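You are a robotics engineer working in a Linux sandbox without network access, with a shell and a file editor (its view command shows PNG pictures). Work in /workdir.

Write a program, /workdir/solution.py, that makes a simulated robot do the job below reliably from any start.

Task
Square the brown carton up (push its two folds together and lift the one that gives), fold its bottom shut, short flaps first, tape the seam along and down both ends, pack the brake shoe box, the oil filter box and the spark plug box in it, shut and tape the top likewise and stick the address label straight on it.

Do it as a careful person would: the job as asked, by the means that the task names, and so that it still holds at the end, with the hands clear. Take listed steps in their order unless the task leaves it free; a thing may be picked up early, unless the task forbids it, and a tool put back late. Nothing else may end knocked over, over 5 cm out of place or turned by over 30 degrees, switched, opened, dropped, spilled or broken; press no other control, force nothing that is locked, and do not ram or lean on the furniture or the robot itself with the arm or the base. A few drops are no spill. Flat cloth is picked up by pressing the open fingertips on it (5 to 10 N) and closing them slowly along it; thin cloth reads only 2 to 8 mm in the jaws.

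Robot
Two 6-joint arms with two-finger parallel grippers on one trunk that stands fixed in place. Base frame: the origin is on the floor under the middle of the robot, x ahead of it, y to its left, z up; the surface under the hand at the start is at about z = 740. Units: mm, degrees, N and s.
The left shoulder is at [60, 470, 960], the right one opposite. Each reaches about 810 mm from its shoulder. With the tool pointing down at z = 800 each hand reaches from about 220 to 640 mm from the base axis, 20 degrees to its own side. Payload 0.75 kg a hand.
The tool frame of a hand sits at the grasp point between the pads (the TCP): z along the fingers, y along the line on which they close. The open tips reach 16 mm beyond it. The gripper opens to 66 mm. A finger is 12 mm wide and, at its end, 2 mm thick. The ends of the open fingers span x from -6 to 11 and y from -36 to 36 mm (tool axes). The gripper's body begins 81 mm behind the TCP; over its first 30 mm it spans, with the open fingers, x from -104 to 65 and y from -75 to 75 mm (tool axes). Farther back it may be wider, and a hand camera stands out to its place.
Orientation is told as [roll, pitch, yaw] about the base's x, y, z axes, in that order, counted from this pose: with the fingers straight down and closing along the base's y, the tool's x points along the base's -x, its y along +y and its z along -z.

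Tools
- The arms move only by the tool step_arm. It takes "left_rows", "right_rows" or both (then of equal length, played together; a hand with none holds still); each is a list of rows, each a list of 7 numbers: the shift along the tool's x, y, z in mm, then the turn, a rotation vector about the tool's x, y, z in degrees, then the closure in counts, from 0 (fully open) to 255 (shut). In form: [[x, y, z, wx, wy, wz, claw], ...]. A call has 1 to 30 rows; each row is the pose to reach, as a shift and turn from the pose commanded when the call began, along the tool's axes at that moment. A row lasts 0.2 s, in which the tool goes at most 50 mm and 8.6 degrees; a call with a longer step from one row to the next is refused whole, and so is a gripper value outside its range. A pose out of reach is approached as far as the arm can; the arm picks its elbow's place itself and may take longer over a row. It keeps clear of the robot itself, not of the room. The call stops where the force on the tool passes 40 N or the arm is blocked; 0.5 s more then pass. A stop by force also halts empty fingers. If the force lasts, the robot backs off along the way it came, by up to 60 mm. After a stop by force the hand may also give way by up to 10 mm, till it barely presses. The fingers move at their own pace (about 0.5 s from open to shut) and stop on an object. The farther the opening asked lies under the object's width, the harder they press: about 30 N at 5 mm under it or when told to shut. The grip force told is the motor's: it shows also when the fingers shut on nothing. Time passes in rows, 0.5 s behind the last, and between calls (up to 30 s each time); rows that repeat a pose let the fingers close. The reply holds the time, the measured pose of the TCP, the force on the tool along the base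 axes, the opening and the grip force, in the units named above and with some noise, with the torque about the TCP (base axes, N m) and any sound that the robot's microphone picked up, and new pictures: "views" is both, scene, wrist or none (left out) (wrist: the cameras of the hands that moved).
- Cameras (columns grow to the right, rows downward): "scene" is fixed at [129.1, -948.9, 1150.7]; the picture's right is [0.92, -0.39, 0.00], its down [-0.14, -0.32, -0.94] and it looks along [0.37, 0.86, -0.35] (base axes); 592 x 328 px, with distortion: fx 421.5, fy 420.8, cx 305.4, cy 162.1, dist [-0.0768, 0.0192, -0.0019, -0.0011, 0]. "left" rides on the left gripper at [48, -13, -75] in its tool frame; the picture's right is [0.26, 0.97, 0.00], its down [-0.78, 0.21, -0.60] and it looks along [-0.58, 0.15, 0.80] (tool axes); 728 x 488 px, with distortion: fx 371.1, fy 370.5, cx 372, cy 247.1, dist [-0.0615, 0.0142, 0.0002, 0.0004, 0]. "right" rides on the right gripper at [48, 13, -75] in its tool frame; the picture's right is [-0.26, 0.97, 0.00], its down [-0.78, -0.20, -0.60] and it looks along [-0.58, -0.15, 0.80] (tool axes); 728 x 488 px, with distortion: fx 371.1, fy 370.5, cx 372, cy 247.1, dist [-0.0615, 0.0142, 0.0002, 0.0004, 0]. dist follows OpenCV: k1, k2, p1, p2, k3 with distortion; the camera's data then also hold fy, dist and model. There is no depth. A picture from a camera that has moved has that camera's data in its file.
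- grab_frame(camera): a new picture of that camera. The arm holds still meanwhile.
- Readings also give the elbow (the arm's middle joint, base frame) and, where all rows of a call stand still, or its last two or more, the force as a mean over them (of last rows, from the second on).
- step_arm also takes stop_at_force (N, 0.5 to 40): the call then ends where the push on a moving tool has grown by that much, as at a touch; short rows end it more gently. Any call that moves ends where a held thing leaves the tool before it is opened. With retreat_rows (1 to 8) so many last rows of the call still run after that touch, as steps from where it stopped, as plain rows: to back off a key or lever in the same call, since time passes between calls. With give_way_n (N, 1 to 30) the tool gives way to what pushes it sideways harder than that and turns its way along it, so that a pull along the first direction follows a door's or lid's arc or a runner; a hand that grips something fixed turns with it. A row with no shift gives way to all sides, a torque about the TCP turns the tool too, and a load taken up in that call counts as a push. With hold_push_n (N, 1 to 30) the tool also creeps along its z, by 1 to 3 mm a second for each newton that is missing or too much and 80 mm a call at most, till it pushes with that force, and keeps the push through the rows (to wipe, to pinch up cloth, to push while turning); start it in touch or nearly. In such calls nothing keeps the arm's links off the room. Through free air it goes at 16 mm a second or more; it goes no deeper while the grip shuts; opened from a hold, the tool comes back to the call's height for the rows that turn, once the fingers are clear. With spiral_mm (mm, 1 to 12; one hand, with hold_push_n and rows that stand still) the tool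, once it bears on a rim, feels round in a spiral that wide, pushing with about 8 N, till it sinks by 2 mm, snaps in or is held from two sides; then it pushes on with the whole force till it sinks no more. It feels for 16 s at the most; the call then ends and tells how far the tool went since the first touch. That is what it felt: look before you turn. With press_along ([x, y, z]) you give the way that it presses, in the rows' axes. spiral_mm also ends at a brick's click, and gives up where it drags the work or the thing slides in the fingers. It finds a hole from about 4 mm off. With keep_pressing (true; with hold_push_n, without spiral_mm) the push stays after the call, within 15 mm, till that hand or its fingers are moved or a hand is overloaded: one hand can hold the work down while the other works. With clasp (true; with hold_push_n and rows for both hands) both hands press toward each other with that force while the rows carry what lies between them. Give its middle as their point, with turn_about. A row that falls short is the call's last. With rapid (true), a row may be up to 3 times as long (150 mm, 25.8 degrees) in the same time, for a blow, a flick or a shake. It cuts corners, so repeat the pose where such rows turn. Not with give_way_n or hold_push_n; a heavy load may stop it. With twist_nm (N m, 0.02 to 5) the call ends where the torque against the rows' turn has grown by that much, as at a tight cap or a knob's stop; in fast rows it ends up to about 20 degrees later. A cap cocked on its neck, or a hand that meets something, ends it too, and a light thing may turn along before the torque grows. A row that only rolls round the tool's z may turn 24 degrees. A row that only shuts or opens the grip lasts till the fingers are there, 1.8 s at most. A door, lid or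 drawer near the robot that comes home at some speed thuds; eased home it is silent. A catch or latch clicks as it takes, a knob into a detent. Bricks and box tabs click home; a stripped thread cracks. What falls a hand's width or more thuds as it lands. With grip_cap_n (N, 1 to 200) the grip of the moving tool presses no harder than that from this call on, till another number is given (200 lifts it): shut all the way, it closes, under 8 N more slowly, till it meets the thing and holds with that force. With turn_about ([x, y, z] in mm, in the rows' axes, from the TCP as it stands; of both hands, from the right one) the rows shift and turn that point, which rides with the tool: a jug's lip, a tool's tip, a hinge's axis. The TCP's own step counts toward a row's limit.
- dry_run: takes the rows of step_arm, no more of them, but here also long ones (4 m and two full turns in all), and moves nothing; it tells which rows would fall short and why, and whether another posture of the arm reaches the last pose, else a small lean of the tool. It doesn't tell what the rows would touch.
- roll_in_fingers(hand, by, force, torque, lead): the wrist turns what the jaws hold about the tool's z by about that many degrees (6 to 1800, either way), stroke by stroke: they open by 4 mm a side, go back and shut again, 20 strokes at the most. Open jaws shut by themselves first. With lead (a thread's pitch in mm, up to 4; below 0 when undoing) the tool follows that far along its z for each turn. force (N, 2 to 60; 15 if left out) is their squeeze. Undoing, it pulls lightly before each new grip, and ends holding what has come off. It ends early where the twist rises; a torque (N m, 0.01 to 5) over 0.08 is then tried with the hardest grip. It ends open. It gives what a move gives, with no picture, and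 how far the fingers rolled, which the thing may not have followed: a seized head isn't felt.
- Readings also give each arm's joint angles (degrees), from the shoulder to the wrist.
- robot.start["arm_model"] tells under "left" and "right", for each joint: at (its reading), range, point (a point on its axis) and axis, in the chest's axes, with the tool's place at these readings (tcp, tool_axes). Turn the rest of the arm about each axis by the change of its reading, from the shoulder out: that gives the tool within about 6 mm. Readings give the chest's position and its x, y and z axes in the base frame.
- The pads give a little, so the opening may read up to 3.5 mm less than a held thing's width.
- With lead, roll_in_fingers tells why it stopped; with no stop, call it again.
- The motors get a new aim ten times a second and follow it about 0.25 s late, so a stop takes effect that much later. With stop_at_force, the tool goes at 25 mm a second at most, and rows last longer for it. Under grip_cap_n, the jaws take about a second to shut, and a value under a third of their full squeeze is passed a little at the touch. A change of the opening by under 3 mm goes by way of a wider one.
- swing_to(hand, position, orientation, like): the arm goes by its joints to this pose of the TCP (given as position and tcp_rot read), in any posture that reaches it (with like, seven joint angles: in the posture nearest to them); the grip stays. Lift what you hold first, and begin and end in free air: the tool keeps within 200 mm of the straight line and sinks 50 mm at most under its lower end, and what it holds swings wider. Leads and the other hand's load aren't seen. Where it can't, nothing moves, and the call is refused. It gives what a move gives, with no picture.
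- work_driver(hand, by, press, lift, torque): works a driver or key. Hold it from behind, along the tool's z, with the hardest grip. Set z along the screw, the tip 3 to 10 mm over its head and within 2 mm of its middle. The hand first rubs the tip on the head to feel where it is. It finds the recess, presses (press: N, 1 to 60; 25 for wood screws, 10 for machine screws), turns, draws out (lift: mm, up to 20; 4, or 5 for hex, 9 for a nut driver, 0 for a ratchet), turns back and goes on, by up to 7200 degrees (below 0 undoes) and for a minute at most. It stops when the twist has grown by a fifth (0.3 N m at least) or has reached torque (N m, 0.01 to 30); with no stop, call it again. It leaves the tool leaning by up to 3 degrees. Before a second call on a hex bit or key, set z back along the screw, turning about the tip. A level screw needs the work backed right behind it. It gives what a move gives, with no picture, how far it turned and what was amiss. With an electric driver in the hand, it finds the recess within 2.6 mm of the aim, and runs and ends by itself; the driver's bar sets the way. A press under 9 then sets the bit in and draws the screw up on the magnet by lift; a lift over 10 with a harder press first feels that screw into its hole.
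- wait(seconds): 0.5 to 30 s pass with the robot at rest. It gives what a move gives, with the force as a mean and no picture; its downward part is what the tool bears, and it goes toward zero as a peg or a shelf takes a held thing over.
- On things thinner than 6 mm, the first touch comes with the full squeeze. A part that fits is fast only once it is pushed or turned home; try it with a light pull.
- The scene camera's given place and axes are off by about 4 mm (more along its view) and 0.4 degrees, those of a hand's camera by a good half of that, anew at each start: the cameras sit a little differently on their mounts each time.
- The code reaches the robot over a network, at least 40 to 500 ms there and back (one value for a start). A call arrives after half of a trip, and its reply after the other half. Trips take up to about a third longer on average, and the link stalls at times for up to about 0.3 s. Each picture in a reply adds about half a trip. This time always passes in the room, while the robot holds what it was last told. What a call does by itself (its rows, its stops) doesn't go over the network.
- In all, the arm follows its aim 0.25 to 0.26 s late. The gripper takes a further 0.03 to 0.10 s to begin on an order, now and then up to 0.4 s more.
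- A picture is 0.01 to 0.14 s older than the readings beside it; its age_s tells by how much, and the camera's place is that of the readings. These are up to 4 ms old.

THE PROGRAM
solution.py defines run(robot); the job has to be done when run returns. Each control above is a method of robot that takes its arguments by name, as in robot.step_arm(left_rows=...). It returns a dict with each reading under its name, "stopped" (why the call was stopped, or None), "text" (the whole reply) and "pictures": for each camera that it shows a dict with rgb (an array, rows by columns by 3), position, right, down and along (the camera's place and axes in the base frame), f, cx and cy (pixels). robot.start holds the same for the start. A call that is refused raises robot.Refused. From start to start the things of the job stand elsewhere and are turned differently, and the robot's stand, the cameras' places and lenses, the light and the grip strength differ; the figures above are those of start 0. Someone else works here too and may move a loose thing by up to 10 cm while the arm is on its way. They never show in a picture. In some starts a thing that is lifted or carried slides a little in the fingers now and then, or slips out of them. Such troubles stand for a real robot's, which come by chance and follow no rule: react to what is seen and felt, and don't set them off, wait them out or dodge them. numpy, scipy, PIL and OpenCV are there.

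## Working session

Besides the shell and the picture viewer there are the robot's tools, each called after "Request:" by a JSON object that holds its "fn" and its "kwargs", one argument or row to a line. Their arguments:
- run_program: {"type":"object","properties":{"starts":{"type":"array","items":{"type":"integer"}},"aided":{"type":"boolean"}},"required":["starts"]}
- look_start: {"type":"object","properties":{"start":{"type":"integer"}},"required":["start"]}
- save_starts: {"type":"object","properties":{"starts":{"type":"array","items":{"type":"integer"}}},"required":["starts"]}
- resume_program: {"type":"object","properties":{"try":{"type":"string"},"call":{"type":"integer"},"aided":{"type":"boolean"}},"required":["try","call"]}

Start 0 reads:
t: 0.0
left_position: [345.7, 72.2, 994.9]
left_tcp_rot: [1.1, 0.6, -0.1]
left_force: [-0.4, 0.2, 0.2]
left_wrist_torque: [0.05, 0.03, -0.02]
left_gripper_width: 66.1
left_grasp_force: 0.0
left_joint angles: [54.3, 28.2, 0.0, 62.2, -0.1, 90.9, 54.2]
left_elbow: [173.2, 312.3, 1196.0]
right_position: [423.2, -313.0, 1014.8]
right_tcp_rot: [-0.4, 1.1, 0.1]
right_force: [-0.4, -0.4, 1.2]
right_wrist_torque: [0.01, -0.03, 0.01]
right_gripper_width: 66.1
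right_grasp_force: 0.1
right_joint angles: [23.4, 8.2, 0.0, 88.3, 0.1, 84.7, 23.1]
right_elbow: [153.2, -430.0, 1247.9]
chest position: [-0.1, -0.1, 959.9]
chest axes: [[1.0, 0.0, 0.0], [0.0, 1.0, 0.0], [0.0, 0.0, 1.0]]
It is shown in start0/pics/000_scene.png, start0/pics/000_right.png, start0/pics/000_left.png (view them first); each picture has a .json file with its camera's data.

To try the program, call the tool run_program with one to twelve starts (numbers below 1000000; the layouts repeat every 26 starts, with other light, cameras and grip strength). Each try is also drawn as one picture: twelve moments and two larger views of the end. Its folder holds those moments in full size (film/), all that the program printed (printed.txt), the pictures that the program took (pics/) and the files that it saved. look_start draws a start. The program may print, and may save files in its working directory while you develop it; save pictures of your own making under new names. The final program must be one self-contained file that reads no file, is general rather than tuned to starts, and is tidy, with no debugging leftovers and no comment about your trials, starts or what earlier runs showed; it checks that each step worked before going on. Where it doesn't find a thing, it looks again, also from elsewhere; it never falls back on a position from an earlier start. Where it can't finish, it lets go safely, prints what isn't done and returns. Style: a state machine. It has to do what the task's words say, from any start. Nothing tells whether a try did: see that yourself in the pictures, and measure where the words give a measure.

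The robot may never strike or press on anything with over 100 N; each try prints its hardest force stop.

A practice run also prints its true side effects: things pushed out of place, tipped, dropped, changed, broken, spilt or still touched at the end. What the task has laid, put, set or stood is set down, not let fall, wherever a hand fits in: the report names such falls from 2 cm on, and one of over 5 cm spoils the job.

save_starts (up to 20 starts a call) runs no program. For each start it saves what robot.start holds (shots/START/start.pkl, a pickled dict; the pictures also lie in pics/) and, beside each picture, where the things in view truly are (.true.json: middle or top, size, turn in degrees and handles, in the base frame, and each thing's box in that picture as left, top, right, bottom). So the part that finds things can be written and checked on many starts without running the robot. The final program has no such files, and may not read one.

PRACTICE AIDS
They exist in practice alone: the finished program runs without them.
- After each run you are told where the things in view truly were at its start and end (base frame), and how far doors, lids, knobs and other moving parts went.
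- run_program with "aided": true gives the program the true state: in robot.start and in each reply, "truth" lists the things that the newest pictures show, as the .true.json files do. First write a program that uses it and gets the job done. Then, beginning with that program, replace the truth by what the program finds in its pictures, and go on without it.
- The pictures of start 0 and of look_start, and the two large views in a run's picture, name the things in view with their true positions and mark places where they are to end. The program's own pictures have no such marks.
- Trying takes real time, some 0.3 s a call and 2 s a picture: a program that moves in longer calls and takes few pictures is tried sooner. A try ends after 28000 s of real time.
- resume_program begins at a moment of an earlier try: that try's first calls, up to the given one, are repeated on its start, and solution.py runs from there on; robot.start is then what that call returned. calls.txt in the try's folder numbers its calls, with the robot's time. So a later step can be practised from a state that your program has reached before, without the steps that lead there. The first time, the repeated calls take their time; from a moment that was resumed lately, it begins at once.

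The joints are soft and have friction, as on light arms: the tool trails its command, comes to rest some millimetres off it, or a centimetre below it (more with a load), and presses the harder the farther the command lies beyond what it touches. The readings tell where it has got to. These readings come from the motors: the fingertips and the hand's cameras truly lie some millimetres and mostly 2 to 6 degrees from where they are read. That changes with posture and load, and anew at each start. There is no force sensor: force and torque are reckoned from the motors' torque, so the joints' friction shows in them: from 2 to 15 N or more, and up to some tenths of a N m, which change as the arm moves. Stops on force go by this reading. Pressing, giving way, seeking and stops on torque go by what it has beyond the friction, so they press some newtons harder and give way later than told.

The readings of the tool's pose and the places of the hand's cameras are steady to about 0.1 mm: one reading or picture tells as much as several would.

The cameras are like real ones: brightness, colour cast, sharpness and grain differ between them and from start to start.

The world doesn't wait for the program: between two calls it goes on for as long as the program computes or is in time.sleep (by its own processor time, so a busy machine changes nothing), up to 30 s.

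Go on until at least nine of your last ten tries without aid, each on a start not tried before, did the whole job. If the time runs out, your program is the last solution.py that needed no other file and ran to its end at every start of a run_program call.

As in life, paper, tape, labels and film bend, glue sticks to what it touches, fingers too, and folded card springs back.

```bash
cd /workdir; ls -laR . | head -50; nproc; free -g; python3 -c "import numpy, scipy, cv2, PIL; print(numpy.__version__, scipy.__version__, cv2.__version__, PIL.__version__)"; python3 --version; pip list 2>/dev/null
```

```text
.:
total 16
drwxr-xr-x  4 agent agent 4096 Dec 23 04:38 .
drwxr-xr-x 22 root  root  4096 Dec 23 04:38 ..
drwxr-xr-x  2 agent agent 4096 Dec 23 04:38 pics
drwxr-xr-x  3 agent agent 4096 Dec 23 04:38 start0

./pics:
total 8
drwxr-xr-x 2 agent agent 4096 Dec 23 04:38 .
drwxr-xr-x 4 agent agent 4096 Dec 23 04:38 ..

./start0:
total 12
drwxr-xr-x 3 agent agent 4096 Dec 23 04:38 .
drwxr-xr-x 4 agent agent 4096 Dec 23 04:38 ..
drwxr-xr-x 2 agent agent 4096 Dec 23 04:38 pics

./start0/pics:
total 1360
drwxr-xr-x 2 agent agent   4096 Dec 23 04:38 .
drwxr-xr-x 3 agent agent   4096 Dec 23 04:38 ..
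-rw-r--r-- 1 agent agent    271 Jan  1  1970 000_left.json
-rw-r--r-- 1 agent agent 507542 Jan  1  1970 000_left.png
-rw-r--r-- 1 agent agent    276 Jan  1  1970 000_right.json
-rw-r--r-- 1 agent agent 534161 Jan  1  1970 000_right.png
-rw-r--r-- 1 agent agent    277 Jan  1  1970 000_scene.json
-rw-r--r-- 1 agent agent 325860 Jan  1  1970 000_scene.png
2
               total        used        free      shared  buff/cache   available
Mem:               3           0           3           0           0           3
Swap:              0           0           0
2.3.5 1.16.1 4.12.0 12.3.0
Python 3.13.15
```

View /workdir/start0/pics/000_scene.png

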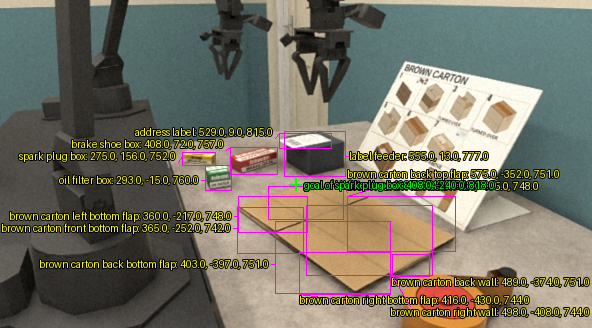

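View /workdir/start0/pics/000_right.png

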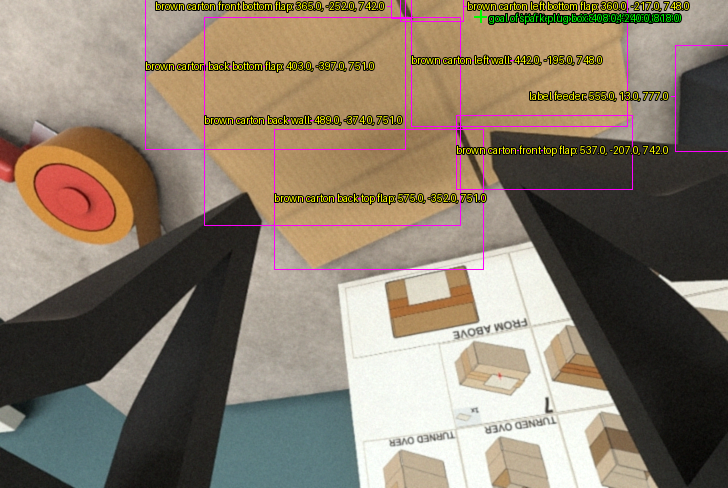

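View /workdir/start0/pics/000_left.png

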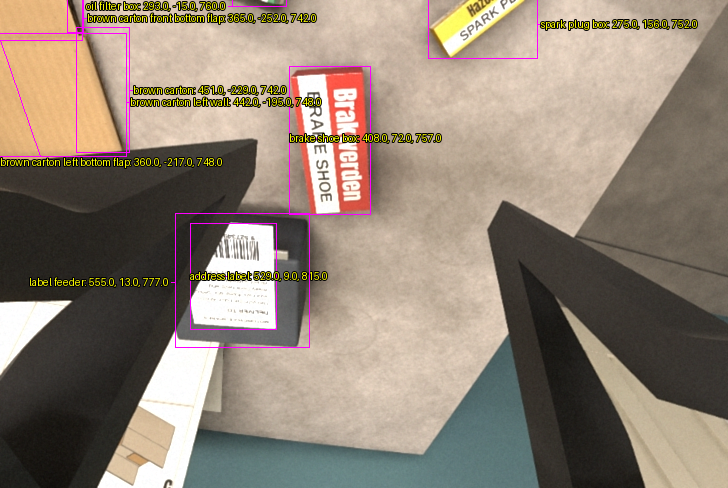

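Request:
{"fn": "save_starts", "kwargs": {
  "starts": [0,1,2,3,4,5,6,7,8,9,10,11,12,13,14,15,16,17,18,19]
}}

```text
shots/0: start.pkl, pics/000_scene.true.json, pics/000_right.true.json, pics/000_left.true.json
shots/1: start.pkl, pics/000_scene.true.json, pics/000_right.true.json, pics/000_left.true.json
shots/2: start.pkl, pics/000_scene.true.json, pics/000_right.true.json, pics/000_left.true.json
shots/3: start.pkl, pics/000_scene.true.json, pics/000_right.true.json, pics/000_left.true.json
shots/4: start.pkl, pics/000_scene.true.json, pics/000_right.true.json, pics/000_left.true.json
shots/5: start.pkl, pics/000_scene.true.json, pics/000_right.true.json, pics/000_left.true.json
shots/6: start.pkl, pics/000_scene.true.json, pics/000_right.true.json, pics/000_left.true.json
shots/7: start.pkl, pics/000_scene.true.json, pics/000_right.true.json, pics/000_left.true.json
shots/8: start.pkl, pics/000_scene.true.json, pics/000_right.true.json, pics/000_left.true.json
shots/9: start.pkl, pics/000_scene.true.json, pics/000_right.true.json, pics/000_left.true.json
shots/10: start.pkl, pics/000_scene.true.json, pics/000_right.true.json, pics/000_left.true.json
shots/11: start.pkl, pics/000_scene.true.json, pics/000_right.true.json, pics/000_left.true.json
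shots/12: start.pkl, pics/000_scene.true.json, pics/000_right.true.json, pics/000_left.true.json
shots/13: start.pkl, pics/000_scene.true.json, pics/000_right.true.json, pics/000_left.true.json
shots/14: start.pkl, pics/000_scene.true.json, pics/000_right.true.json, pics/000_left.true.json
shots/15: start.pkl, pics/000_scene.true.json, pics/000_right.true.json, pics/000_left.true.json
shots/16: start.pkl, pics/000_scene.true.json, pics/000_right.true.json, pics/000_left.true.json
shots/17: start.pkl, pics/000_scene.true.json, pics/000_right.true.json, pics/000_left.true.json
shots/18: start.pkl, pics/000_scene.true.json, pics/000_right.true.json, pics/000_left.true.json
shots/19: start.pkl, pics/000_scene.true.json, pics/000_right.true.json, pics/000_left.true.json
```

```bash
cd /workdir; cat start0/pics/*.json
```

```text
{"position": [298.5, 58.7, 1070.4], "right": [-0.253, 0.9672, 0.021], "down": [0.7822, 0.1918, 0.5927], "along": [0.5693, 0.1664, -0.8052], "f": 371.1, "cx": 372.0, "cy": 247.1, "fy": 370.5, "dist": [-0.0615, 0.0142, 0.0002, 0.0004, 0], "model": "radial", "age_s": 0.095}{"position": [377.0, -299.3, 1090.4], "right": [0.2548, 0.9669, -0.0112], "down": [0.7865, -0.2004, 0.5843], "along": [0.5627, -0.1576, -0.8115], "f": 371.1, "cx": 372.0, "cy": 247.1, "fy": 370.5, "dist": [-0.0615, 0.0142, 0.0002, 0.0004, 0], "model": "radial", "age_s": 0.09}{"position": [129.1, -948.9, 1150.7], "right": [0.9205, -0.3906, 0.0], "down": [-0.1377, -0.3245, -0.9358], "along": [0.3656, 0.8614, -0.3526], "f": 421.5, "cx": 305.4, "cy": 162.1, "fy": 420.8, "dist": [-0.0768, 0.0192, -0.0019, -0.0011, 0], "model": "radial", "age_s": 0.085}
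```

Request:
{"fn": "save_starts", "kwargs": {
  "starts": [20,21,22,23,24,25,26,27]
}}

```text
shots/20: start.pkl, pics/000_scene.true.json, pics/000_right.true.json, pics/000_left.true.json
shots/21: start.pkl, pics/000_scene.true.json, pics/000_right.true.json, pics/000_left.true.json
shots/22: start.pkl, pics/000_scene.true.json, pics/000_right.true.json, pics/000_left.true.json
shots/23: start.pkl, pics/000_scene.true.json, pics/000_right.true.json, pics/000_left.true.json
shots/24: start.pkl, pics/000_scene.true.json, pics/000_right.true.json, pics/000_left.true.json
shots/25: start.pkl, pics/000_scene.true.json, pics/000_right.true.json, pics/000_left.true.json
shots/26: start.pkl, pics/000_scene.true.json, pics/000_right.true.json, pics/000_left.true.json
shots/27: start.pkl, pics/000_scene.true.json, pics/000_right.true.json, pics/000_left.true.json
```

```bash
cd /workdir; ls shots/0/pics; cat shots/0/pics/000_scene.true.json; echo; python3 -c "
import pickle
s=pickle.load(open('shots/0/start.pkl','rb'))
for k,v in s.items():
    if k=='pictures':
        for c,p in v.items(): print(c,{a:(b if a!='rgb' else b.shape) for a,b in p.items()})
    else: print(k,':',v)
"
```

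```text
000_left.json
000_left.png
000_left.true.json
000_right.json
000_right.png
000_right.true.json
000_scene.json
000_scene.png
000_scene.true.json
{"time_s": 0.0, "things": [{"name": "brown carton", "centre": [451.0, -229.0, 742.0], "size": [220.0, 101.0, 4.0], "yaw": -75.0, "tilt": 0, "foot_top_z": [740.0, 743.0]}, {"name": "brake shoe box", "centre": [408.0, 72.0, 757.0], "size": [116.0, 54.0, 34.0], "yaw": 19.0, "tilt": 0, "foot_top_z": [740.0, 774.0], "box": [230, 147, 277, 174]}, {"name": "brown carton inside", "top": [408.0, -240.0, 818.0], "size": [208.0, 138.0], "yaw": -75.0}, {"name": "oil filter box", "centre": [293.0, -15.0, 760.0], "size": [50.0, 50.0, 40.0], "yaw": 180.0, "tilt": 0, "foot_top_z": [740.0, 780.0], "box": [205, 165, 231, 190]}, {"name": "spark plug box", "centre": [275.0, 156.0, 752.0], "size": [86.0, 24.0, 24.0], "yaw": 144.0, "tilt": 0, "foot_top_z": [740.0, 764.0], "box": [182, 152, 215, 165]}, {"name": "address label", "centre": [529.0, 9.0, 815.0], "size": [76.0, 114.0, 0.0], "yaw": -81.0, "tilt": 0, "foot_top_z": [814.0, 816.0], "box": [279, 133, 331, 148]}, {"name": "brown carton back bottom flap", "centre": [403.0, -397.0, 751.0], "handles": [[383.0, -439.0, 751.0]], "moves": "turns", "axis": [0.25, -0.97, 0.0], "pivot": [440.0, -387.0, 751.0], "now": 0.0, "shut_open": [90.0, 0.0], "box": [275, 221, 390, 293]}, {"name": "brown carton back wall", "centre": [489.0, -374.0, 751.0], "moves": "turns", "axis": [-0.97, -0.25, 0.0], "pivot": [517.0, -481.0, 749.0], "now": 178.0, "shut_open": [90.0, 0.0], "box": [306, 205, 432, 275]}, {"name": "brown carton front bottom flap", "centre": [365.0, -252.0, 742.0], "handles": [[328.0, -225.0, 742.0]], "moves": "turns", "axis": [-0.25, 0.97, 0.0], "pivot": [402.0, -242.0, 742.0], "now": 0.0, "shut_open":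 [90.0, 0.0], "box": [237, 207, 303, 253]}, {"name": "brown carton left bottom flap", "centre": [360.0, -217.0, 748.0], "handles": [[338.0, -247.0, 749.0]], "moves": "turns", "axis": [0.25, -0.97, 0.03], "pivot": [397.0, -207.0, 748.0], "now": 0.0, "shut_open": [90.0, 0.0], "box": [238, 196, 307, 232]}, {"name": "brown carton left wall", "centre": [442.0, -195.0, 748.0], "moves": "turns", "axis": [-0.97, -0.25, 0.0], "pivot": [461.0, -268.0, 749.0], "now": 2.0, "shut_open": [90.0, 0.0], "box": [268, 186, 343, 219]}, {"name": "brown carton right bottom flap", "centre": [416.0, -430.0, 744.0], "handles": [[381.0, -414.0, 744.0]], "moves": "turns", "axis": [-0.25, 0.97, -0.03], "pivot": [453.0, -420.0, 744.0], "now": -0.0, "shut_open": [90.0, 0.0], "box": [299, 252, 390, 294]}, {"name": "brown carton right wall", "centre": [498.0, -408.0, 744.0], "moves": "turns", "axis": [-0.97, -0.25, 0.0], "pivot": [479.0, -336.0, 743.0], "now": 2.0, "shut_open": [90.0, 0.0], "box": [392, 254, 429, 276]}, {"name": "brown carton back top flap", "centre": [575.0, -352.0, 751.0], "handles": [[604.0, -344.0, 751.0]], "moves": "turns", "axis": [-0.25, 0.97, 0.0], "pivot": [538.0, -361.0, 751.0], "now": 0.0, "shut_open": [90.0, 0.0], "box": [347, 196, 455, 251]}, {"name": "label feeder", "centre": [555.0, 13.0, 777.0], "size": [120.0, 118.0, 75.0], "yaw": -81.0, "tilt": 0, "foot_top_z": [740.0, 815.0], "box": [284, 131, 345, 176]}, {"name": "brown carton front top flap", "centre": [537.0, -207.0, 742.0], "handles": [[566.0, -199.0, 742.0]], "moves": "turns", "axis": [0.25, -0.97, 0.0], "pivot": [500.0, -216.0, 742.0], "now": 0.0, "shut_open": [90.0, 0.0]}]}
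stopped : None
text : t: 0.0
left_position: [345.7, 72.2, 994.9]
left_tcp_rot: [1.1, 0.6, -0.1]
left_force: [-0.4, 0.2, 0.2]
left_wrist_torque: [0.05, 0.03, -0.02]
left_gripper_width: 66.1
left_grasp_force: 0.0
left_joint angles: [54.3, 28.2, 0.0, 62.2, -0.1, 90.9, 54.2]
left_elbow: [173.2, 312.3, 1196.0]
right_position: [423.2, -313.0, 1014.8]
right_tcp_rot: [-0.4, 1.1, 0.1]
right_force: [-0.4, -0.4, 1.2]
right_wrist_torque: [0.01, -0.03, 0.01]
right_gripper_width: 66.1
right_grasp_force: 0.1
right_joint angles: [23.4, 8.2, 0.0, 88.3, 0.1, 84.7, 23.1]
right_elbow: [153.2, -430.0, 1247.9]
chest position: [-0.1, -0.1, 959.9]
chest axes: [[1.0, 0.0, 0.0], [0.0, 1.0, 0.0], [0.0, 0.0, 1.0]]
t : 0.0
left_position : [345.7, 72.2, 994.9]
left_tcp_rot : [1.1, 0.6, -0.1]
left_force : [-0.4, 0.2, 0.2]
left_wrist_torque : [0.05, 0.03, -0.02]
left_gripper_width : 66.1
left_grasp_force : 0.0
left_joint angles : [54.3, 28.2, 0.0, 62.2, -0.1, 90.9, 54.2]
left_elbow : [173.2, 312.3, 1196.0]
right_position : [423.2, -313.0, 1014.8]
right_tcp_rot : [-0.4, 1.1, 0.1]
right_force : [-0.4, -0.4, 1.2]
right_wrist_torque : [0.01, -0.03, 0.01]
right_gripper_width : 66.1
right_grasp_force : 0.1
right_joint angles : [23.4, 8.2, 0.0, 88.3, 0.1, 84.7, 23.1]
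right_elbow : [153.2, -430.0, 1247.9]
chest position : [-0.1, -0.1, 959.9]
chest axes : [[1.0, 0.0, 0.0], [0.0, 1.0, 0.0], [0.0, 0.0, 1.0]]
scene {'position': array([ 129.1, -948.9, 1150.7]), 'right': array([ 0.9205, -0.3906,  0.    ]), 'down': array([-0.1377, -0.3245, -0.9358]), 'along': array([ 0.3656,  0.8614, -0.3526]), 'f': 421.5, 'cx': 305.4, 'cy': 162.1, 'fy': 420.8, 'dist': array([-0.0768,  0.0192, -0.0019, -0.0011,  0.    ]), 'model': 'radial', 'age_s': 0.085, 'rgb': (328, 592, 3)}
right {'position': array([ 377. , -299.3, 1090.4]), 'right': array([ 0.2548,  0.9669, -0.0112]), 'down': array([ 0.7865, -0.2004,  0.5843]), 'along': array([ 0.5627, -0.1576, -0.8115]), 'f': 371.1, 'cx': 372.0, 'cy': 247.1, 'fy': 370.5, 'dist': array([-0.0615,  0.0142,  0.0002,  0.0004,  0.    ]), 'model': 'radial', 'age_s': 0.09, 'rgb': (488, 728, 3)}
left {'position': array([ 298.5,   58.7, 1070.4]), 'right': array([-0.253 ,  0.9672,  0.021 ]), 'down': array([0.7822, 0.1918, 0.5927]), 'along': array([ 0.5693,  0.1664, -0.8052]), 'f': 371.1, 'cx': 372.0, 'cy': 247.1, 'fy': 370.5, 'dist': array([-0.0615,  0.0142,  0.0002,  0.0004,  0.    ]), 'model': 'radial', 'age_s': 0.095, 'rgb': (488, 728, 3)}
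arm_model : {'left': {'at': [54.34, 28.17, 0.0, 62.17, -0.07, 90.94, 54.21], 'range': [[-175.0, 175.0], [-104.0, 70.0], [0.0, 0.0], [2.0, 178.0], [-175.0, 175.0], [-105.0, 126.0], [-175.0, 175.0]], 'point': [[60.0, 470.0, -48.0], [60.0, 470.0, 0.0], [60.0, 470.0, 0.0], [173.2, 312.3, 236.4], [289.8, 149.8, 235.2], [348.1, 68.5, 234.6], [346.8, 70.5, 129.9]], 'axis': [[0.0, 0.0, -1.0], [0.8125, 0.583, 0.0], [0.0, 0.0, 0.0], [0.8125, 0.583, 0.0], [-0.583, 0.8125, 0.0059], [0.8125, 0.583, 0.0013], [0.012, -0.0189, 0.9997]], 'slides': [False, False, False, False, False, False, False], 'tcp': [345.7, 72.3, 34.9], 'tool_axes': [[-0.9999, 0.0013, 0.0112], [0.0015, 0.9998, 0.0189], [-0.0112, 0.0189, -0.9998]]}, 'right': {'at': [23.35, 8.21, 0.0, 88.26, 0.08, 84.73, 23.15], 'range': [[-175.0, 175.0], [-104.0, 70.0], [0.0, 0.0], [2.0, 178.0], [-175.0, 175.0], [-105.0, 126.0], [-175.0, 175.0]], 'point': [[60.0, -470.0, -48.1], [60.0, -470.0, 0.0], [60.0, -470.0, 0.0], [153.4, -429.7, 288.4], [335.9, -350.9, 265.9], [427.1, -311.5, 254.6], [425.0, -312.2, 149.9]], 'axis': [[0.0, 0.0, 1.0], [-0.3964, 0.9181, 0.0], [0.0, 0.0, 0.0], [-0.3964, 0.9181, 0.0], [0.9122, 0.3939, -0.1127], [-0.3963, 0.9181, 0.0014], [-0.0198, -0.007, -0.9998]], 'slides': [False, False, False, False, False, False, False], 'tcp': [423.2, -312.9, 54.9], 'tool_axes': [[-0.9998, -0.0026, 0.019], [-0.0027, 1.0, -0.0069], [-0.019, -0.007, -0.9998]]}}
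```

```bash
cd /workdir; mkdir -p dev view; cat > dev/mont.py <<'E'
import sys, cv2, numpy as np
def mont(files, out, cols=3, scale=1.0, labels=None):
    ims=[]
    for i,f in enumerate(files):
        im=cv2.imread(f) if isinstance(f,str) else f
        if scale!=1: im=cv2.resize(im,None,fx=scale,fy=scale,interpolation=cv2.INTER_AREA if scale<1 else cv2.INTER_CUBIC)
        im=im.copy()
        lab=labels[i] if labels else (f[-34:] if isinstance(f,str) else str(i))
        cv2.putText(im,lab,(3,12),cv2.FONT_HERSHEY_SIMPLEX,0.42,(0,255,255),1,cv2.LINE_AA)
        ims.append(im)
    h=max(i.shape[0] for i in ims); w=max(i.shape[1] for i in ims)
    rows=(len(ims)+cols-1)//cols
    M=np.zeros((rows*h,cols*w,3),np.uint8)
    for i,im in enumerate(ims):
        M[(i//cols)*h:(i//cols)*h+im.shape[0],(i%cols)*w:(i%cols)*w+im.shape[1]]=im
    cv2.imwrite(out,M)
if __name__=='__main__':
    mont(sys.argv[4:],sys.argv[1],int(sys.argv[2]),float(sys.argv[3]))
E
python3 dev/mont.py view/a.png 3 1 $(for i in 0 1 2 3 4 5 6 7 8 9 10 11; do echo shots/$i/pics/000_scene.png; done)
python3 dev/mont.py view/b.png 3 1 $(for i in 12 13 14 15 16 17 18 19 20 21 22 23 24 25 26; do echo shots/$i/pics/000_scene.png; done)
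python3 - <<'E'
import json,pickle
for i in range(28):
    T={}
    for c in ['scene','left','right']:
        for t in json.load(open(f'shots/{i}/pics/000_{c}.true.json'))['things']: T[t['name']]=t
    s=pickle.load(open(f'shots/{i}/start.pkl','rb'))
    print(i, s['left_position'], s['right_position'], s['pictures']['scene']['position'])
    for n,t in T.items():
        if 'flap' in n or 'wall' in n: continue
        print('    ',n,t.get('centre',t.get('top')),t.get('size'),t.get('yaw'))
E
```

```text
0 [345.7, 72.2, 994.9] [423.2, -313.0, 1014.8] [ 129.1 -948.9 1150.7]
     brown carton [451.0, -229.0, 742.0] [220.0, 101.0, 4.0] -75.0
     brake shoe box [408.0, 72.0, 757.0] [116.0, 54.0, 34.0] 19.0
     brown carton inside [408.0, -240.0, 818.0] [208.0, 138.0] -75.0
     oil filter box [293.0, -15.0, 760.0] [50.0, 50.0, 40.0] 180.0
     spark plug box [275.0, 156.0, 752.0] [86.0, 24.0, 24.0] 144.0
     address label [529.0, 9.0, 815.0] [76.0, 114.0, 0.0] -81.0
     label feeder [555.0, 13.0, 777.0] [120.0, 118.0, 75.0] -81.0
1 [348.4, 55.6, 1020.9] [379.8, -305.4, 1003.8] [ 341.9  673.4 1228.5]
     brown carton [496.0, -253.0, 742.0] [220.0, 101.0, 4.0] -109.0
     brake shoe box [485.0, 39.0, 757.0] [116.0, 54.0, 34.0] 107.0
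     brown carton inside [454.0, -238.0, 818.0] [208.0, 138.0] -109.0
     oil filter box [580.0, 181.0, 760.0] [50.0, 50.0, 40.0] 10.0
     spark plug box [405.0, -64.0, 752.0] [86.0, 24.0, 24.0] 8.0
     address label [585.0, -22.0, 815.0] [76.0, 114.0, 0.0] -96.0
     label feeder [611.0, -24.0, 777.0] [120.0, 118.0, 75.0] -96.0
     red tape gun [513.0, -665.0, 769.0] [307.0, 125.0, 58.0] 18.0
2 [383.1, 165.7, 973.3] [498.4, -468.2, 966.2] [ 129.7 -158.7 1762.8]
     brown carton [340.0, -125.0, 742.0] [220.0, 101.0, 4.0] -90.0
     brake shoe box [421.0, 254.0, 757.0] [116.0, 54.0, 34.0] -86.0
     brown carton inside [295.0, -125.0, 818.0] [208.0, 138.0] -90.0
     oil filter box [210.0, 121.0, 760.0] [50.0, 50.0, 40.0] 74.0
     spark plug box [336.0, 25.0, 752.0] [86.0, 24.0, 24.0] -151.0
     address label [445.0, 120.0, 815.0] [76.0, 114.0, 0.0] -90.0
     label feeder [471.0, 120.0, 777.0] [120.0, 118.0, 75.0] -90.0
     red tape gun [364.0, -526.0, 769.0] [307.0, 125.0, 58.0] 10.0
     leaflet [729.0, -200.0, 873.0] [420.0, 193.0, 265.0] -90.0
3 [357.8, 215.5, 1017.2] [267.2, -110.5, 1077.5] [ 241.2  -10.2 1817.7]
     brown carton [342.0, -106.0, 742.0] [220.0, 101.0, 4.0] -90.0
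     brake shoe box [349.0, 218.0, 757.0] [116.0, 54.0, 34.0] 11.0
     brown carton inside [298.0, -105.0, 818.0] [208.0, 138.0] -90.0
     oil filter box [322.0, 329.0, 760.0] [50.0, 50.0, 40.0] 47.0
     spark plug box [349.0, 110.0, 752.0] [86.0, 24.0, 24.0] -30.0
     address label [507.0, 180.0, 815.0] [76.0, 114.0, 0.0] -63.0
     label feeder [530.0, 192.0, 777.0] [120.0, 118.0, 75.0] -63.0
4 [278.1, 80.9, 1056.2] [376.5, -178.8, 1008.0] [  81.4 -824.2 1206.4]
     brown carton [419.0, -138.0, 742.0] [220.0, 101.0, 4.0] -80.0
     brake shoe box [257.0, 340.0, 757.0] [116.0, 54.0, 34.0] 179.0
     brown carton inside [375.0, -146.0, 818.0] [208.0, 138.0] -80.0
     oil filter box [400.0, 136.0, 760.0] [50.0, 50.0, 40.0] -180.0
     spark plug box [228.0, 26.0, 752.0] [86.0, 24.0, 24.0] -51.0
     address label [513.0, 95.0, 815.0] [76.0, 114.0, 0.0] -95.0
5 [322.7, 144.9, 1048.1] [330.6, -123.4, 1037.6] [ -42.4  -67.4 2087.2]
     brown carton [372.0, -103.0, 742.0] [220.0, 101.0, 4.0] -74.0
     brake shoe box [261.0, 172.0, 757.0] [116.0, 54.0, 34.0] -42.0
     brown carton inside [330.0, -116.0, 818.0] [208.0, 138.0] -74.0
     oil filter box [375.0, 332.0, 760.0] [50.0, 50.0, 40.0] -121.0
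     spark plug box [413.0, 73.0, 752.0] [86.0, 24.0, 24.0] -168.0
     address label [481.0, 185.0, 815.0] [76.0, 114.0, 0.0] -81.0
     label feeder [507.0, 189.0, 777.0] [120.0, 118.0, 75.0] -81.0
     leaflet [662.0, -126.0, 873.0] [420.0, 193.0, 265.0] -81.0
6 [397.7, 244.8, 999.2] [394.6, -130.9, 946.9] [  52.8  783.  1082.8]
     brown carton [490.0, -75.0, 742.0] [220.0, 101.0, 4.0] -90.0
     brake shoe box [463.0, 193.0, 757.0] [116.0, 54.0, 34.0] 47.0
     brown carton inside [445.0, -75.0, 818.0] [208.0, 138.0] -90.0
     oil filter box [466.0, 339.0, 760.0] [50.0, 50.0, 40.0] -93.0
     spark plug box [429.0, 62.0, 752.0] [86.0, 24.0, 24.0] -11.0
     address label [595.0, 170.0, 815.0] [76.0, 114.0, 0.0] -90.0
     label feeder [621.0, 170.0, 777.0] [120.0, 118.0, 75.0] -90.0
     red tape gun [514.0, -476.0, 769.0] [307.0, 125.0, 58.0] 10.0
7 [373.6, 235.8, 982.9] [344.5, -71.0, 1001.0] [  58.4  162.5 2087.1]
     brown carton [390.0, -25.0, 742.0] [220.0, 101.0, 4.0] -90.0
     brake shoe box [325.0, 225.0, 757.0] [116.0, 54.0, 34.0] 0.0
     brown carton inside [345.0, -25.0, 818.0] [208.0, 138.0] -90.0
     oil filter box [376.0, 312.0, 760.0] [50.0, 50.0, 40.0] 106.0
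     spark plug box [283.0, 136.0, 752.0] [86.0, 24.0, 24.0] 77.0
     address label [495.0, 220.0, 815.0] [76.0, 114.0, 0.0] -90.0
     label feeder [521.0, 220.0, 777.0] [120.0, 118.0, 75.0] -90.0
     red tape gun [414.0, -426.0, 769.0] [307.0, 125.0, 58.0] 10.0
8 [373.9, 185.6, 1006.1] [329.7, -126.5, 1045.2] [   91.7 -1109.3  1298.7]
     brown carton [439.0, -42.0, 742.0] [220.0, 101.0, 4.0] -67.0
     brake shoe box [481.0, 212.0, 757.0] [116.0, 54.0, 34.0] -7.0
     brown carton inside [398.0, -60.0, 818.0] [208.0, 138.0] -67.0
     oil filter box [307.0, 277.0, 760.0] [50.0, 50.0, 40.0] 58.0
     spark plug box [381.0, 118.0, 752.0] [86.0, 24.0, 24.0] 8.0
     address label [614.0, 163.0, 815.0] [76.0, 114.0, 0.0] -105.0
     label feeder [639.0, 157.0, 777.0] [120.0, 118.0, 75.0] -105.0
9 [372.2, 189.0, 984.8] [390.0, -145.4, 946.7] [ 290.9  240.4 1770.1]
     brown carton [490.0, -125.0, 742.0] [220.0, 101.0, 4.0] -90.0
     brake shoe box [433.0, 308.0, 757.0] [116.0, 54.0, 34.0] -24.0
     brown carton inside [445.0, -125.0, 818.0] [208.0, 138.0] -90.0
     oil filter box [582.0, 229.0, 760.0] [50.0, 50.0, 40.0] -34.0
     spark plug box [440.0, 102.0, 752.0] [86.0, 24.0, 24.0] -180.0
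     address label [595.0, 120.0, 815.0] [76.0, 114.0, 0.0] -90.0
     label feeder [621.0, 120.0, 777.0] [120.0, 118.0, 75.0] -90.0
     red tape gun [514.0, -526.0, 769.0] [307.0, 125.0, 58.0] 10.0
10 [319.1, 153.0, 1026.7] [330.5, -123.0, 984.2] [ -47.9 -294.7 2125.6]
     brown carton [266.0, -115.0, 742.0] [220.0, 101.0, 4.0] -84.0
     brake shoe box [324.0, 99.0, 757.0] [116.0, 54.0, 34.0] -40.0
     brown carton inside [222.0, -120.0, 818.0] [208.0, 138.0] -84.0
     oil filter box [389.0, 241.0, 760.0] [50.0, 50.0, 40.0] 60.0
     spark plug box [309.0, 276.0, 752.0] [86.0, 24.0, 24.0] 103.0
     address label [520.0, 83.0, 815.0] [76.0, 114.0, 0.0] -90.0
     label feeder [546.0, 83.0, 777.0] [120.0, 118.0, 75.0] -90.0
     leaflet [656.0, -281.0, 873.0] [420.0, 193.0, 265.0] -96.0
     red tape gun [352.0, -496.0, 769.0] [307.0, 125.0, 58.0] 22.0
11 [418.0, 303.9, 1056.5] [341.9, -85.7, 1020.9] [ 310.     5.2 1796.5]
     brown carton [440.0, -25.0, 742.0] [220.0, 101.0, 4.0] -90.0
     brake shoe box [375.0, 225.0, 757.0] [116.0, 54.0, 34.0] 0.0
     brown carton inside [395.0, -25.0, 818.0] [208.0, 138.0] -90.0
     oil filter box [446.0, 360.0, 760.0] [50.0, 50.0, 40.0] 148.0
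     spark plug box [341.0, 160.0, 752.0] [86.0, 24.0, 24.0] 167.0
     address label [545.0, 220.0, 815.0] [76.0, 114.0, 0.0] -90.0
     label feeder [571.0, 220.0, 777.0] [120.0, 118.0, 75.0] -90.0
     red tape gun [464.0, -426.0, 769.0] [307.0, 125.0, 58.0] 10.0
12 [412.6, 384.3, 1059.7] [348.2, -50.5, 1019.2] [ 272.9 -894.9 1101.1]
     brake shoe box [284.0, 284.0, 757.0] [116.0, 54.0, 34.0] -134.0
     brown carton inside [310.0, -49.0, 818.0] [208.0, 138.0] -57.0
     oil filter box [418.0, 360.0, 760.0] [50.0, 50.0, 40.0] -6.0
     spark plug box [259.0, 156.0, 752.0] [86.0, 24.0, 24.0] -103.0
     address label [445.0, 188.0, 815.0] [76.0, 114.0, 0.0] -102.0
13 [344.1, 77.4, 987.8] [417.0, -260.3, 979.2] [  49.  -264.4 1770. ]
     brake shoe box [358.0, 152.0, 757.0] [116.0, 54.0, 34.0] -7.0
     brown carton inside [216.0, -184.0, 818.0] [208.0, 138.0] -74.0
     oil filter box [288.0, 294.0, 760.0] [50.0, 50.0, 40.0] 88.0
     spark plug box [385.0, 19.0, 752.0] [86.0, 24.0, 24.0] 100.0
     address label [474.0, 61.0, 815.0] [76.0, 114.0, 0.0] -94.0
     label feeder [500.0, 59.0, 777.0] [120.0, 118.0, 75.0] -94.0
     leaflet [706.0, -226.0, 873.0] [420.0, 193.0, 265.0] -91.0
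     red tape gun [436.0, -565.0, 769.0] [307.0, 125.0, 58.0] -8.0
14 [408.2, 306.7, 1058.5] [277.5, -78.5, 1052.3] [ 249.2 -797.2 1211.2]
     brown carton [365.0, -26.0, 742.0] [220.0, 101.0, 4.0] -102.0
     brake shoe box [337.0, 161.0, 757.0] [116.0, 54.0, 34.0] 172.0
     brown carton inside [321.0, -17.0, 818.0] [208.0, 138.0] -102.0
     oil filter box [440.0, 224.0, 760.0] [50.0, 50.0, 40.0] -2.0
     spark plug box [275.0, 310.0, 752.0] [86.0, 24.0, 24.0] 129.0
     address label [537.0, 171.0, 815.0] [76.0, 114.0, 0.0] -72.0
     label feeder [562.0, 179.0, 777.0] [120.0, 118.0, 75.0] -72.0
15 [334.6, 115.3, 1031.4] [323.1, -143.6, 1048.0] [ 319.8  134.5 1716.1]
     brown carton [390.0, -149.0, 742.0] [220.0, 101.0, 4.0] -83.0
     brake shoe box [396.0, 89.0, 757.0] [116.0, 54.0, 34.0] -87.0
     brown carton inside [346.0, -154.0, 818.0] [208.0, 138.0] -83.0
     oil filter box [465.0, 244.0, 760.0] [50.0, 50.0, 40.0] -89.0
     spark plug box [504.0, 20.0, 752.0] [86.0, 24.0, 24.0] 77.0
     address label [606.0, 145.0, 815.0] [76.0, 114.0, 0.0] -82.0
     label feeder [632.0, 149.0, 777.0] [120.0, 118.0, 75.0] -82.0
16 [339.9, 93.6, 981.5] [318.9, -152.1, 1035.4] [  27.3   29.7 1728.4]
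     brown carton [344.0, -156.0, 742.0] [220.0, 101.0, 4.0] -77.0
     brake shoe box [369.0, 233.0, 757.0] [116.0, 54.0, 34.0] -129.0
     brown carton inside [300.0, -165.0, 818.0] [208.0, 138.0] -77.0
     oil filter box [412.0, 20.0, 760.0] [50.0, 50.0, 40.0] -172.0
     spark plug box [264.0, 49.0, 752.0] [86.0, 24.0, 24.0] 17.0
     address label [530.0, 105.0, 815.0] [76.0, 114.0, 0.0] -75.0
     label feeder [556.0, 112.0, 777.0] [120.0, 118.0, 75.0] -75.0
     red tape gun [416.0, -479.0, 769.0] [307.0, 125.0, 58.0] 22.0
17 [350.1, 42.8, 1016.8] [349.1, -229.1, 1021.4] [ 177.2  684.9 1185.8]
     brown carton [417.0, -198.0, 742.0] [220.0, 101.0, 4.0] -105.0
     brake shoe box [275.0, 75.0, 757.0] [116.0, 54.0, 34.0] 0.0
     brown carton inside [374.0, -186.0, 818.0] [208.0, 138.0] -105.0
     oil filter box [291.0, 206.0, 760.0] [50.0, 50.0, 40.0] 67.0
     spark plug box [259.0, -6.0, 752.0] [86.0, 24.0, 24.0] 167.0
     address label [445.0, 70.0, 815.0] [76.0, 114.0, 0.0] -90.0
     label feeder [471.0, 70.0, 777.0] [120.0, 118.0, 75.0] -90.0
     leaflet [729.0, -250.0, 873.0] [420.0, 193.0, 265.0] -90.0
18 [311.9, 167.6, 1061.3] [282.5, -60.4, 1073.7] [ 322.6   70.5 1779.7]
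     brown carton [407.0, -71.0, 742.0] [220.0, 101.0, 4.0] -72.0
     brake shoe box [404.0, 360.0, 757.0] [116.0, 54.0, 34.0] 72.0
     brown carton inside [365.0, -85.0, 818.0] [208.0, 138.0] -72.0
     oil filter box [376.0, 182.0, 760.0] [50.0, 50.0, 40.0] 128.0
     spark plug box [482.0, 124.0, 752.0] [86.0, 24.0, 24.0] -135.0
     address label [613.0, 108.0, 815.0] [76.0, 114.0, 0.0] -65.0
     label feeder [636.0, 119.0, 777.0] [120.0, 118.0, 75.0] -65.0
19 [464.5, 354.6, 990.0] [344.2, -73.6, 1016.2] [ 118.5   46.  2123.9]
     brake shoe box [401.0, 340.0, 757.0] [116.0, 54.0, 34.0] -87.0
     brown carton inside [364.0, -47.0, 818.0] [208.0, 138.0] -85.0
     oil filter box [269.0, 347.0, 760.0] [50.0, 50.0, 40.0] -37.0
     spark plug box [337.0, 188.0, 752.0] [86.0, 24.0, 24.0] -17.0
     address label [489.0, 204.0, 815.0] [76.0, 114.0, 0.0] -83.0
     label feeder [515.0, 207.0, 777.0] [120.0, 118.0, 75.0] -83.0
     red tape gun [437.0, -407.0, 769.0] [307.0, 125.0, 58.0] 17.0
20 [371.4, 191.0, 1016.9] [375.6, -180.7, 973.7] [ 297.8  114.5 1738.3]
     brown carton [397.0, -103.0, 742.0] [220.0, 101.0, 4.0] -66.0
     brake shoe box [475.0, 146.0, 757.0] [116.0, 54.0, 34.0] -130.0
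     brown carton inside [356.0, -121.0, 818.0] [208.0, 138.0] -66.0
     oil filter box [341.0, 168.0, 760.0] [50.0, 50.0, 40.0] 57.0
     spark plug box [492.0, 293.0, 752.0] [86.0, 24.0, 24.0] -27.0
     address label [617.0, 99.0, 815.0] [76.0, 114.0, 0.0] -88.0
     label feeder [643.0, 100.0, 777.0] [120.0, 118.0, 75.0] -88.0
     red tape gun [550.0, -485.0, 769.0] [307.0, 125.0, 58.0] 7.0
21 [350.2, 40.4, 981.0] [388.7, -292.3, 992.4] [ 251.3  740.7 1093.8]
     brown carton [385.0, -258.0, 742.0] [220.0, 101.0, 4.0] 3.0
     brake shoe box [367.0, 164.0, 757.0] [116.0, 54.0, 34.0] 86.0
     brown carton inside [388.0, -302.0, 818.0] [208.0, 138.0] 3.0
     oil filter box [456.0, 120.0, 760.0] [50.0, 50.0, 40.0] 29.0
     spark plug box [417.0, -15.0, 752.0] [86.0, 24.0, 24.0] -70.0
     address label [568.0, -4.0, 815.0] [76.0, 114.0, 0.0] -71.0
     label feeder [593.0, 4.0, 777.0] [120.0, 118.0, 75.0] -71.0
22 [327.5, 133.9, 1020.4] [335.9, -106.2, 991.7] [  44.4 -775.2 1159. ]
     brown carton [490.0, -125.0, 742.0] [220.0, 101.0, 4.0] -90.0
     brake shoe box [415.0, 309.0, 757.0] [116.0, 54.0, 34.0] 2.0
     brown carton inside [445.0, -125.0, 818.0] [208.0, 138.0] -90.0
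     oil filter box [403.0, 202.0, 760.0] [50.0, 50.0, 40.0] -46.0
     spark plug box [491.0, 28.0, 752.0] [86.0, 24.0, 24.0] -175.0
     address label [595.0, 120.0, 815.0] [76.0, 114.0, 0.0] -90.0
     label feeder [621.0, 120.0, 777.0] [120.0, 118.0, 75.0] -90.0
23 [350.0, 44.3, 1030.7] [328.6, -326.7, 1032.3] [ 146.5 -129.4 1842.2]
     brake shoe box [260.0, 291.0, 757.0] [116.0, 54.0, 34.0] 149.0
     brown carton inside [243.0, -236.0, 818.0] [208.0, 138.0] -70.0
     oil filter box [365.0, 51.0, 760.0] [50.0, 50.0, 40.0] 113.0
     spark plug box [280.0, -35.0, 752.0] [86.0, 24.0, 24.0] 0.0
     address label [489.0, 48.0, 815.0] [76.0, 114.0, 0.0] -90.0
     label feeder [515.0, 48.0, 777.0] [120.0, 118.0, 75.0] -90.0
     red tape gun [381.0, -608.0, 769.0] [307.0, 125.0, 58.0] -11.0
     leaflet [725.0, -296.0, 873.0] [420.0, 193.0, 265.0] -92.0
24 [333.1, 119.3, 1011.0] [437.8, -274.7, 1004.7] [ -35.1 -132.7 2046.5]
     brown carton [364.0, -185.0, 742.0] [220.0, 101.0, 4.0] -94.0
     brake shoe box [295.0, 183.0, 757.0] [116.0, 54.0, 34.0] 72.0
     brown carton inside [319.0, -182.0, 818.0] [208.0, 138.0] -94.0
     oil filter box [419.0, 84.0, 760.0] [50.0, 50.0, 40.0] -156.0
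     spark plug box [411.0, 174.0, 752.0] [86.0, 24.0, 24.0] 6.0
     address label [541.0, 57.0, 815.0] [76.0, 114.0, 0.0] -82.0
     label feeder [567.0, 61.0, 777.0] [120.0, 118.0, 75.0] -82.0
     leaflet [765.0, -147.0, 873.0] [420.0, 193.0, 265.0] -87.0
25 [387.5, 153.5, 975.6] [364.6, -202.7, 1018.9] [-184.2  506.7 1183.8]
     brown carton [436.0, -156.0, 742.0] [220.0, 101.0, 4.0] -108.0
     brake shoe box [324.0, 111.0, 757.0] [116.0, 54.0, 34.0] 165.0
     brown carton inside [394.0, -142.0, 818.0] [208.0, 138.0] -108.0
     oil filter box [452.0, 238.0, 760.0] [50.0, 50.0, 40.0] 82.0
     spark plug box [279.0, 16.0, 752.0] [86.0, 24.0, 24.0] -29.0
     address label [490.0, 107.0, 815.0] [76.0, 114.0, 0.0] -69.0
     label feeder [514.0, 116.0, 777.0] [120.0, 118.0, 75.0] -69.0
26 [281.9, 66.8, 1069.6] [415.8, -394.1, 1018.6] [ 121.4 -899.1 1269.5]
     brown carton [451.0, -229.0, 742.0] [220.0, 101.0, 4.0] -75.0
     brake shoe box [408.0, 72.0, 757.0] [116.0, 54.0, 34.0] 19.0
     brown carton inside [408.0, -240.0, 818.0] [208.0, 138.0] -75.0
     oil filter box [293.0, -15.0, 760.0] [50.0, 50.0, 40.0] 180.0
     spark plug box [275.0, 156.0, 752.0] [86.0, 24.0, 24.0] 144.0
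     address label [529.0, 9.0, 815.0] [76.0, 114.0, 0.0] -81.0
     red tape gun [441.0, -646.0, 769.0] [307.0, 125.0, 58.0] 34.0
27 [280.2, 72.1, 1072.9] [419.5, -344.5, 1000.9] [ 376.6  720.5 1069.8]
     brown carton [496.0, -253.0, 742.0] [220.0, 101.0, 4.0] -109.0
     brake shoe box [485.0, 39.0, 757.0] [116.0, 54.0, 34.0] 107.0
     brown carton inside [454.0, -238.0, 818.0] [208.0, 138.0] -109.0
     oil filter box [580.0, 181.0, 760.0] [50.0, 50.0, 40.0] 10.0
     spark plug box [405.0, -64.0, 752.0] [86.0, 24.0, 24.0] 8.0
     address label [585.0, -22.0, 815.0] [76.0, 114.0, 0.0] -96.0
     red tape gun [513.0, -665.0, 769.0] [307.0, 125.0, 58.0] 18.0
     label feeder [611.0, -24.0, 777.0] [120.0, 118.0, 75.0] -96.0
```

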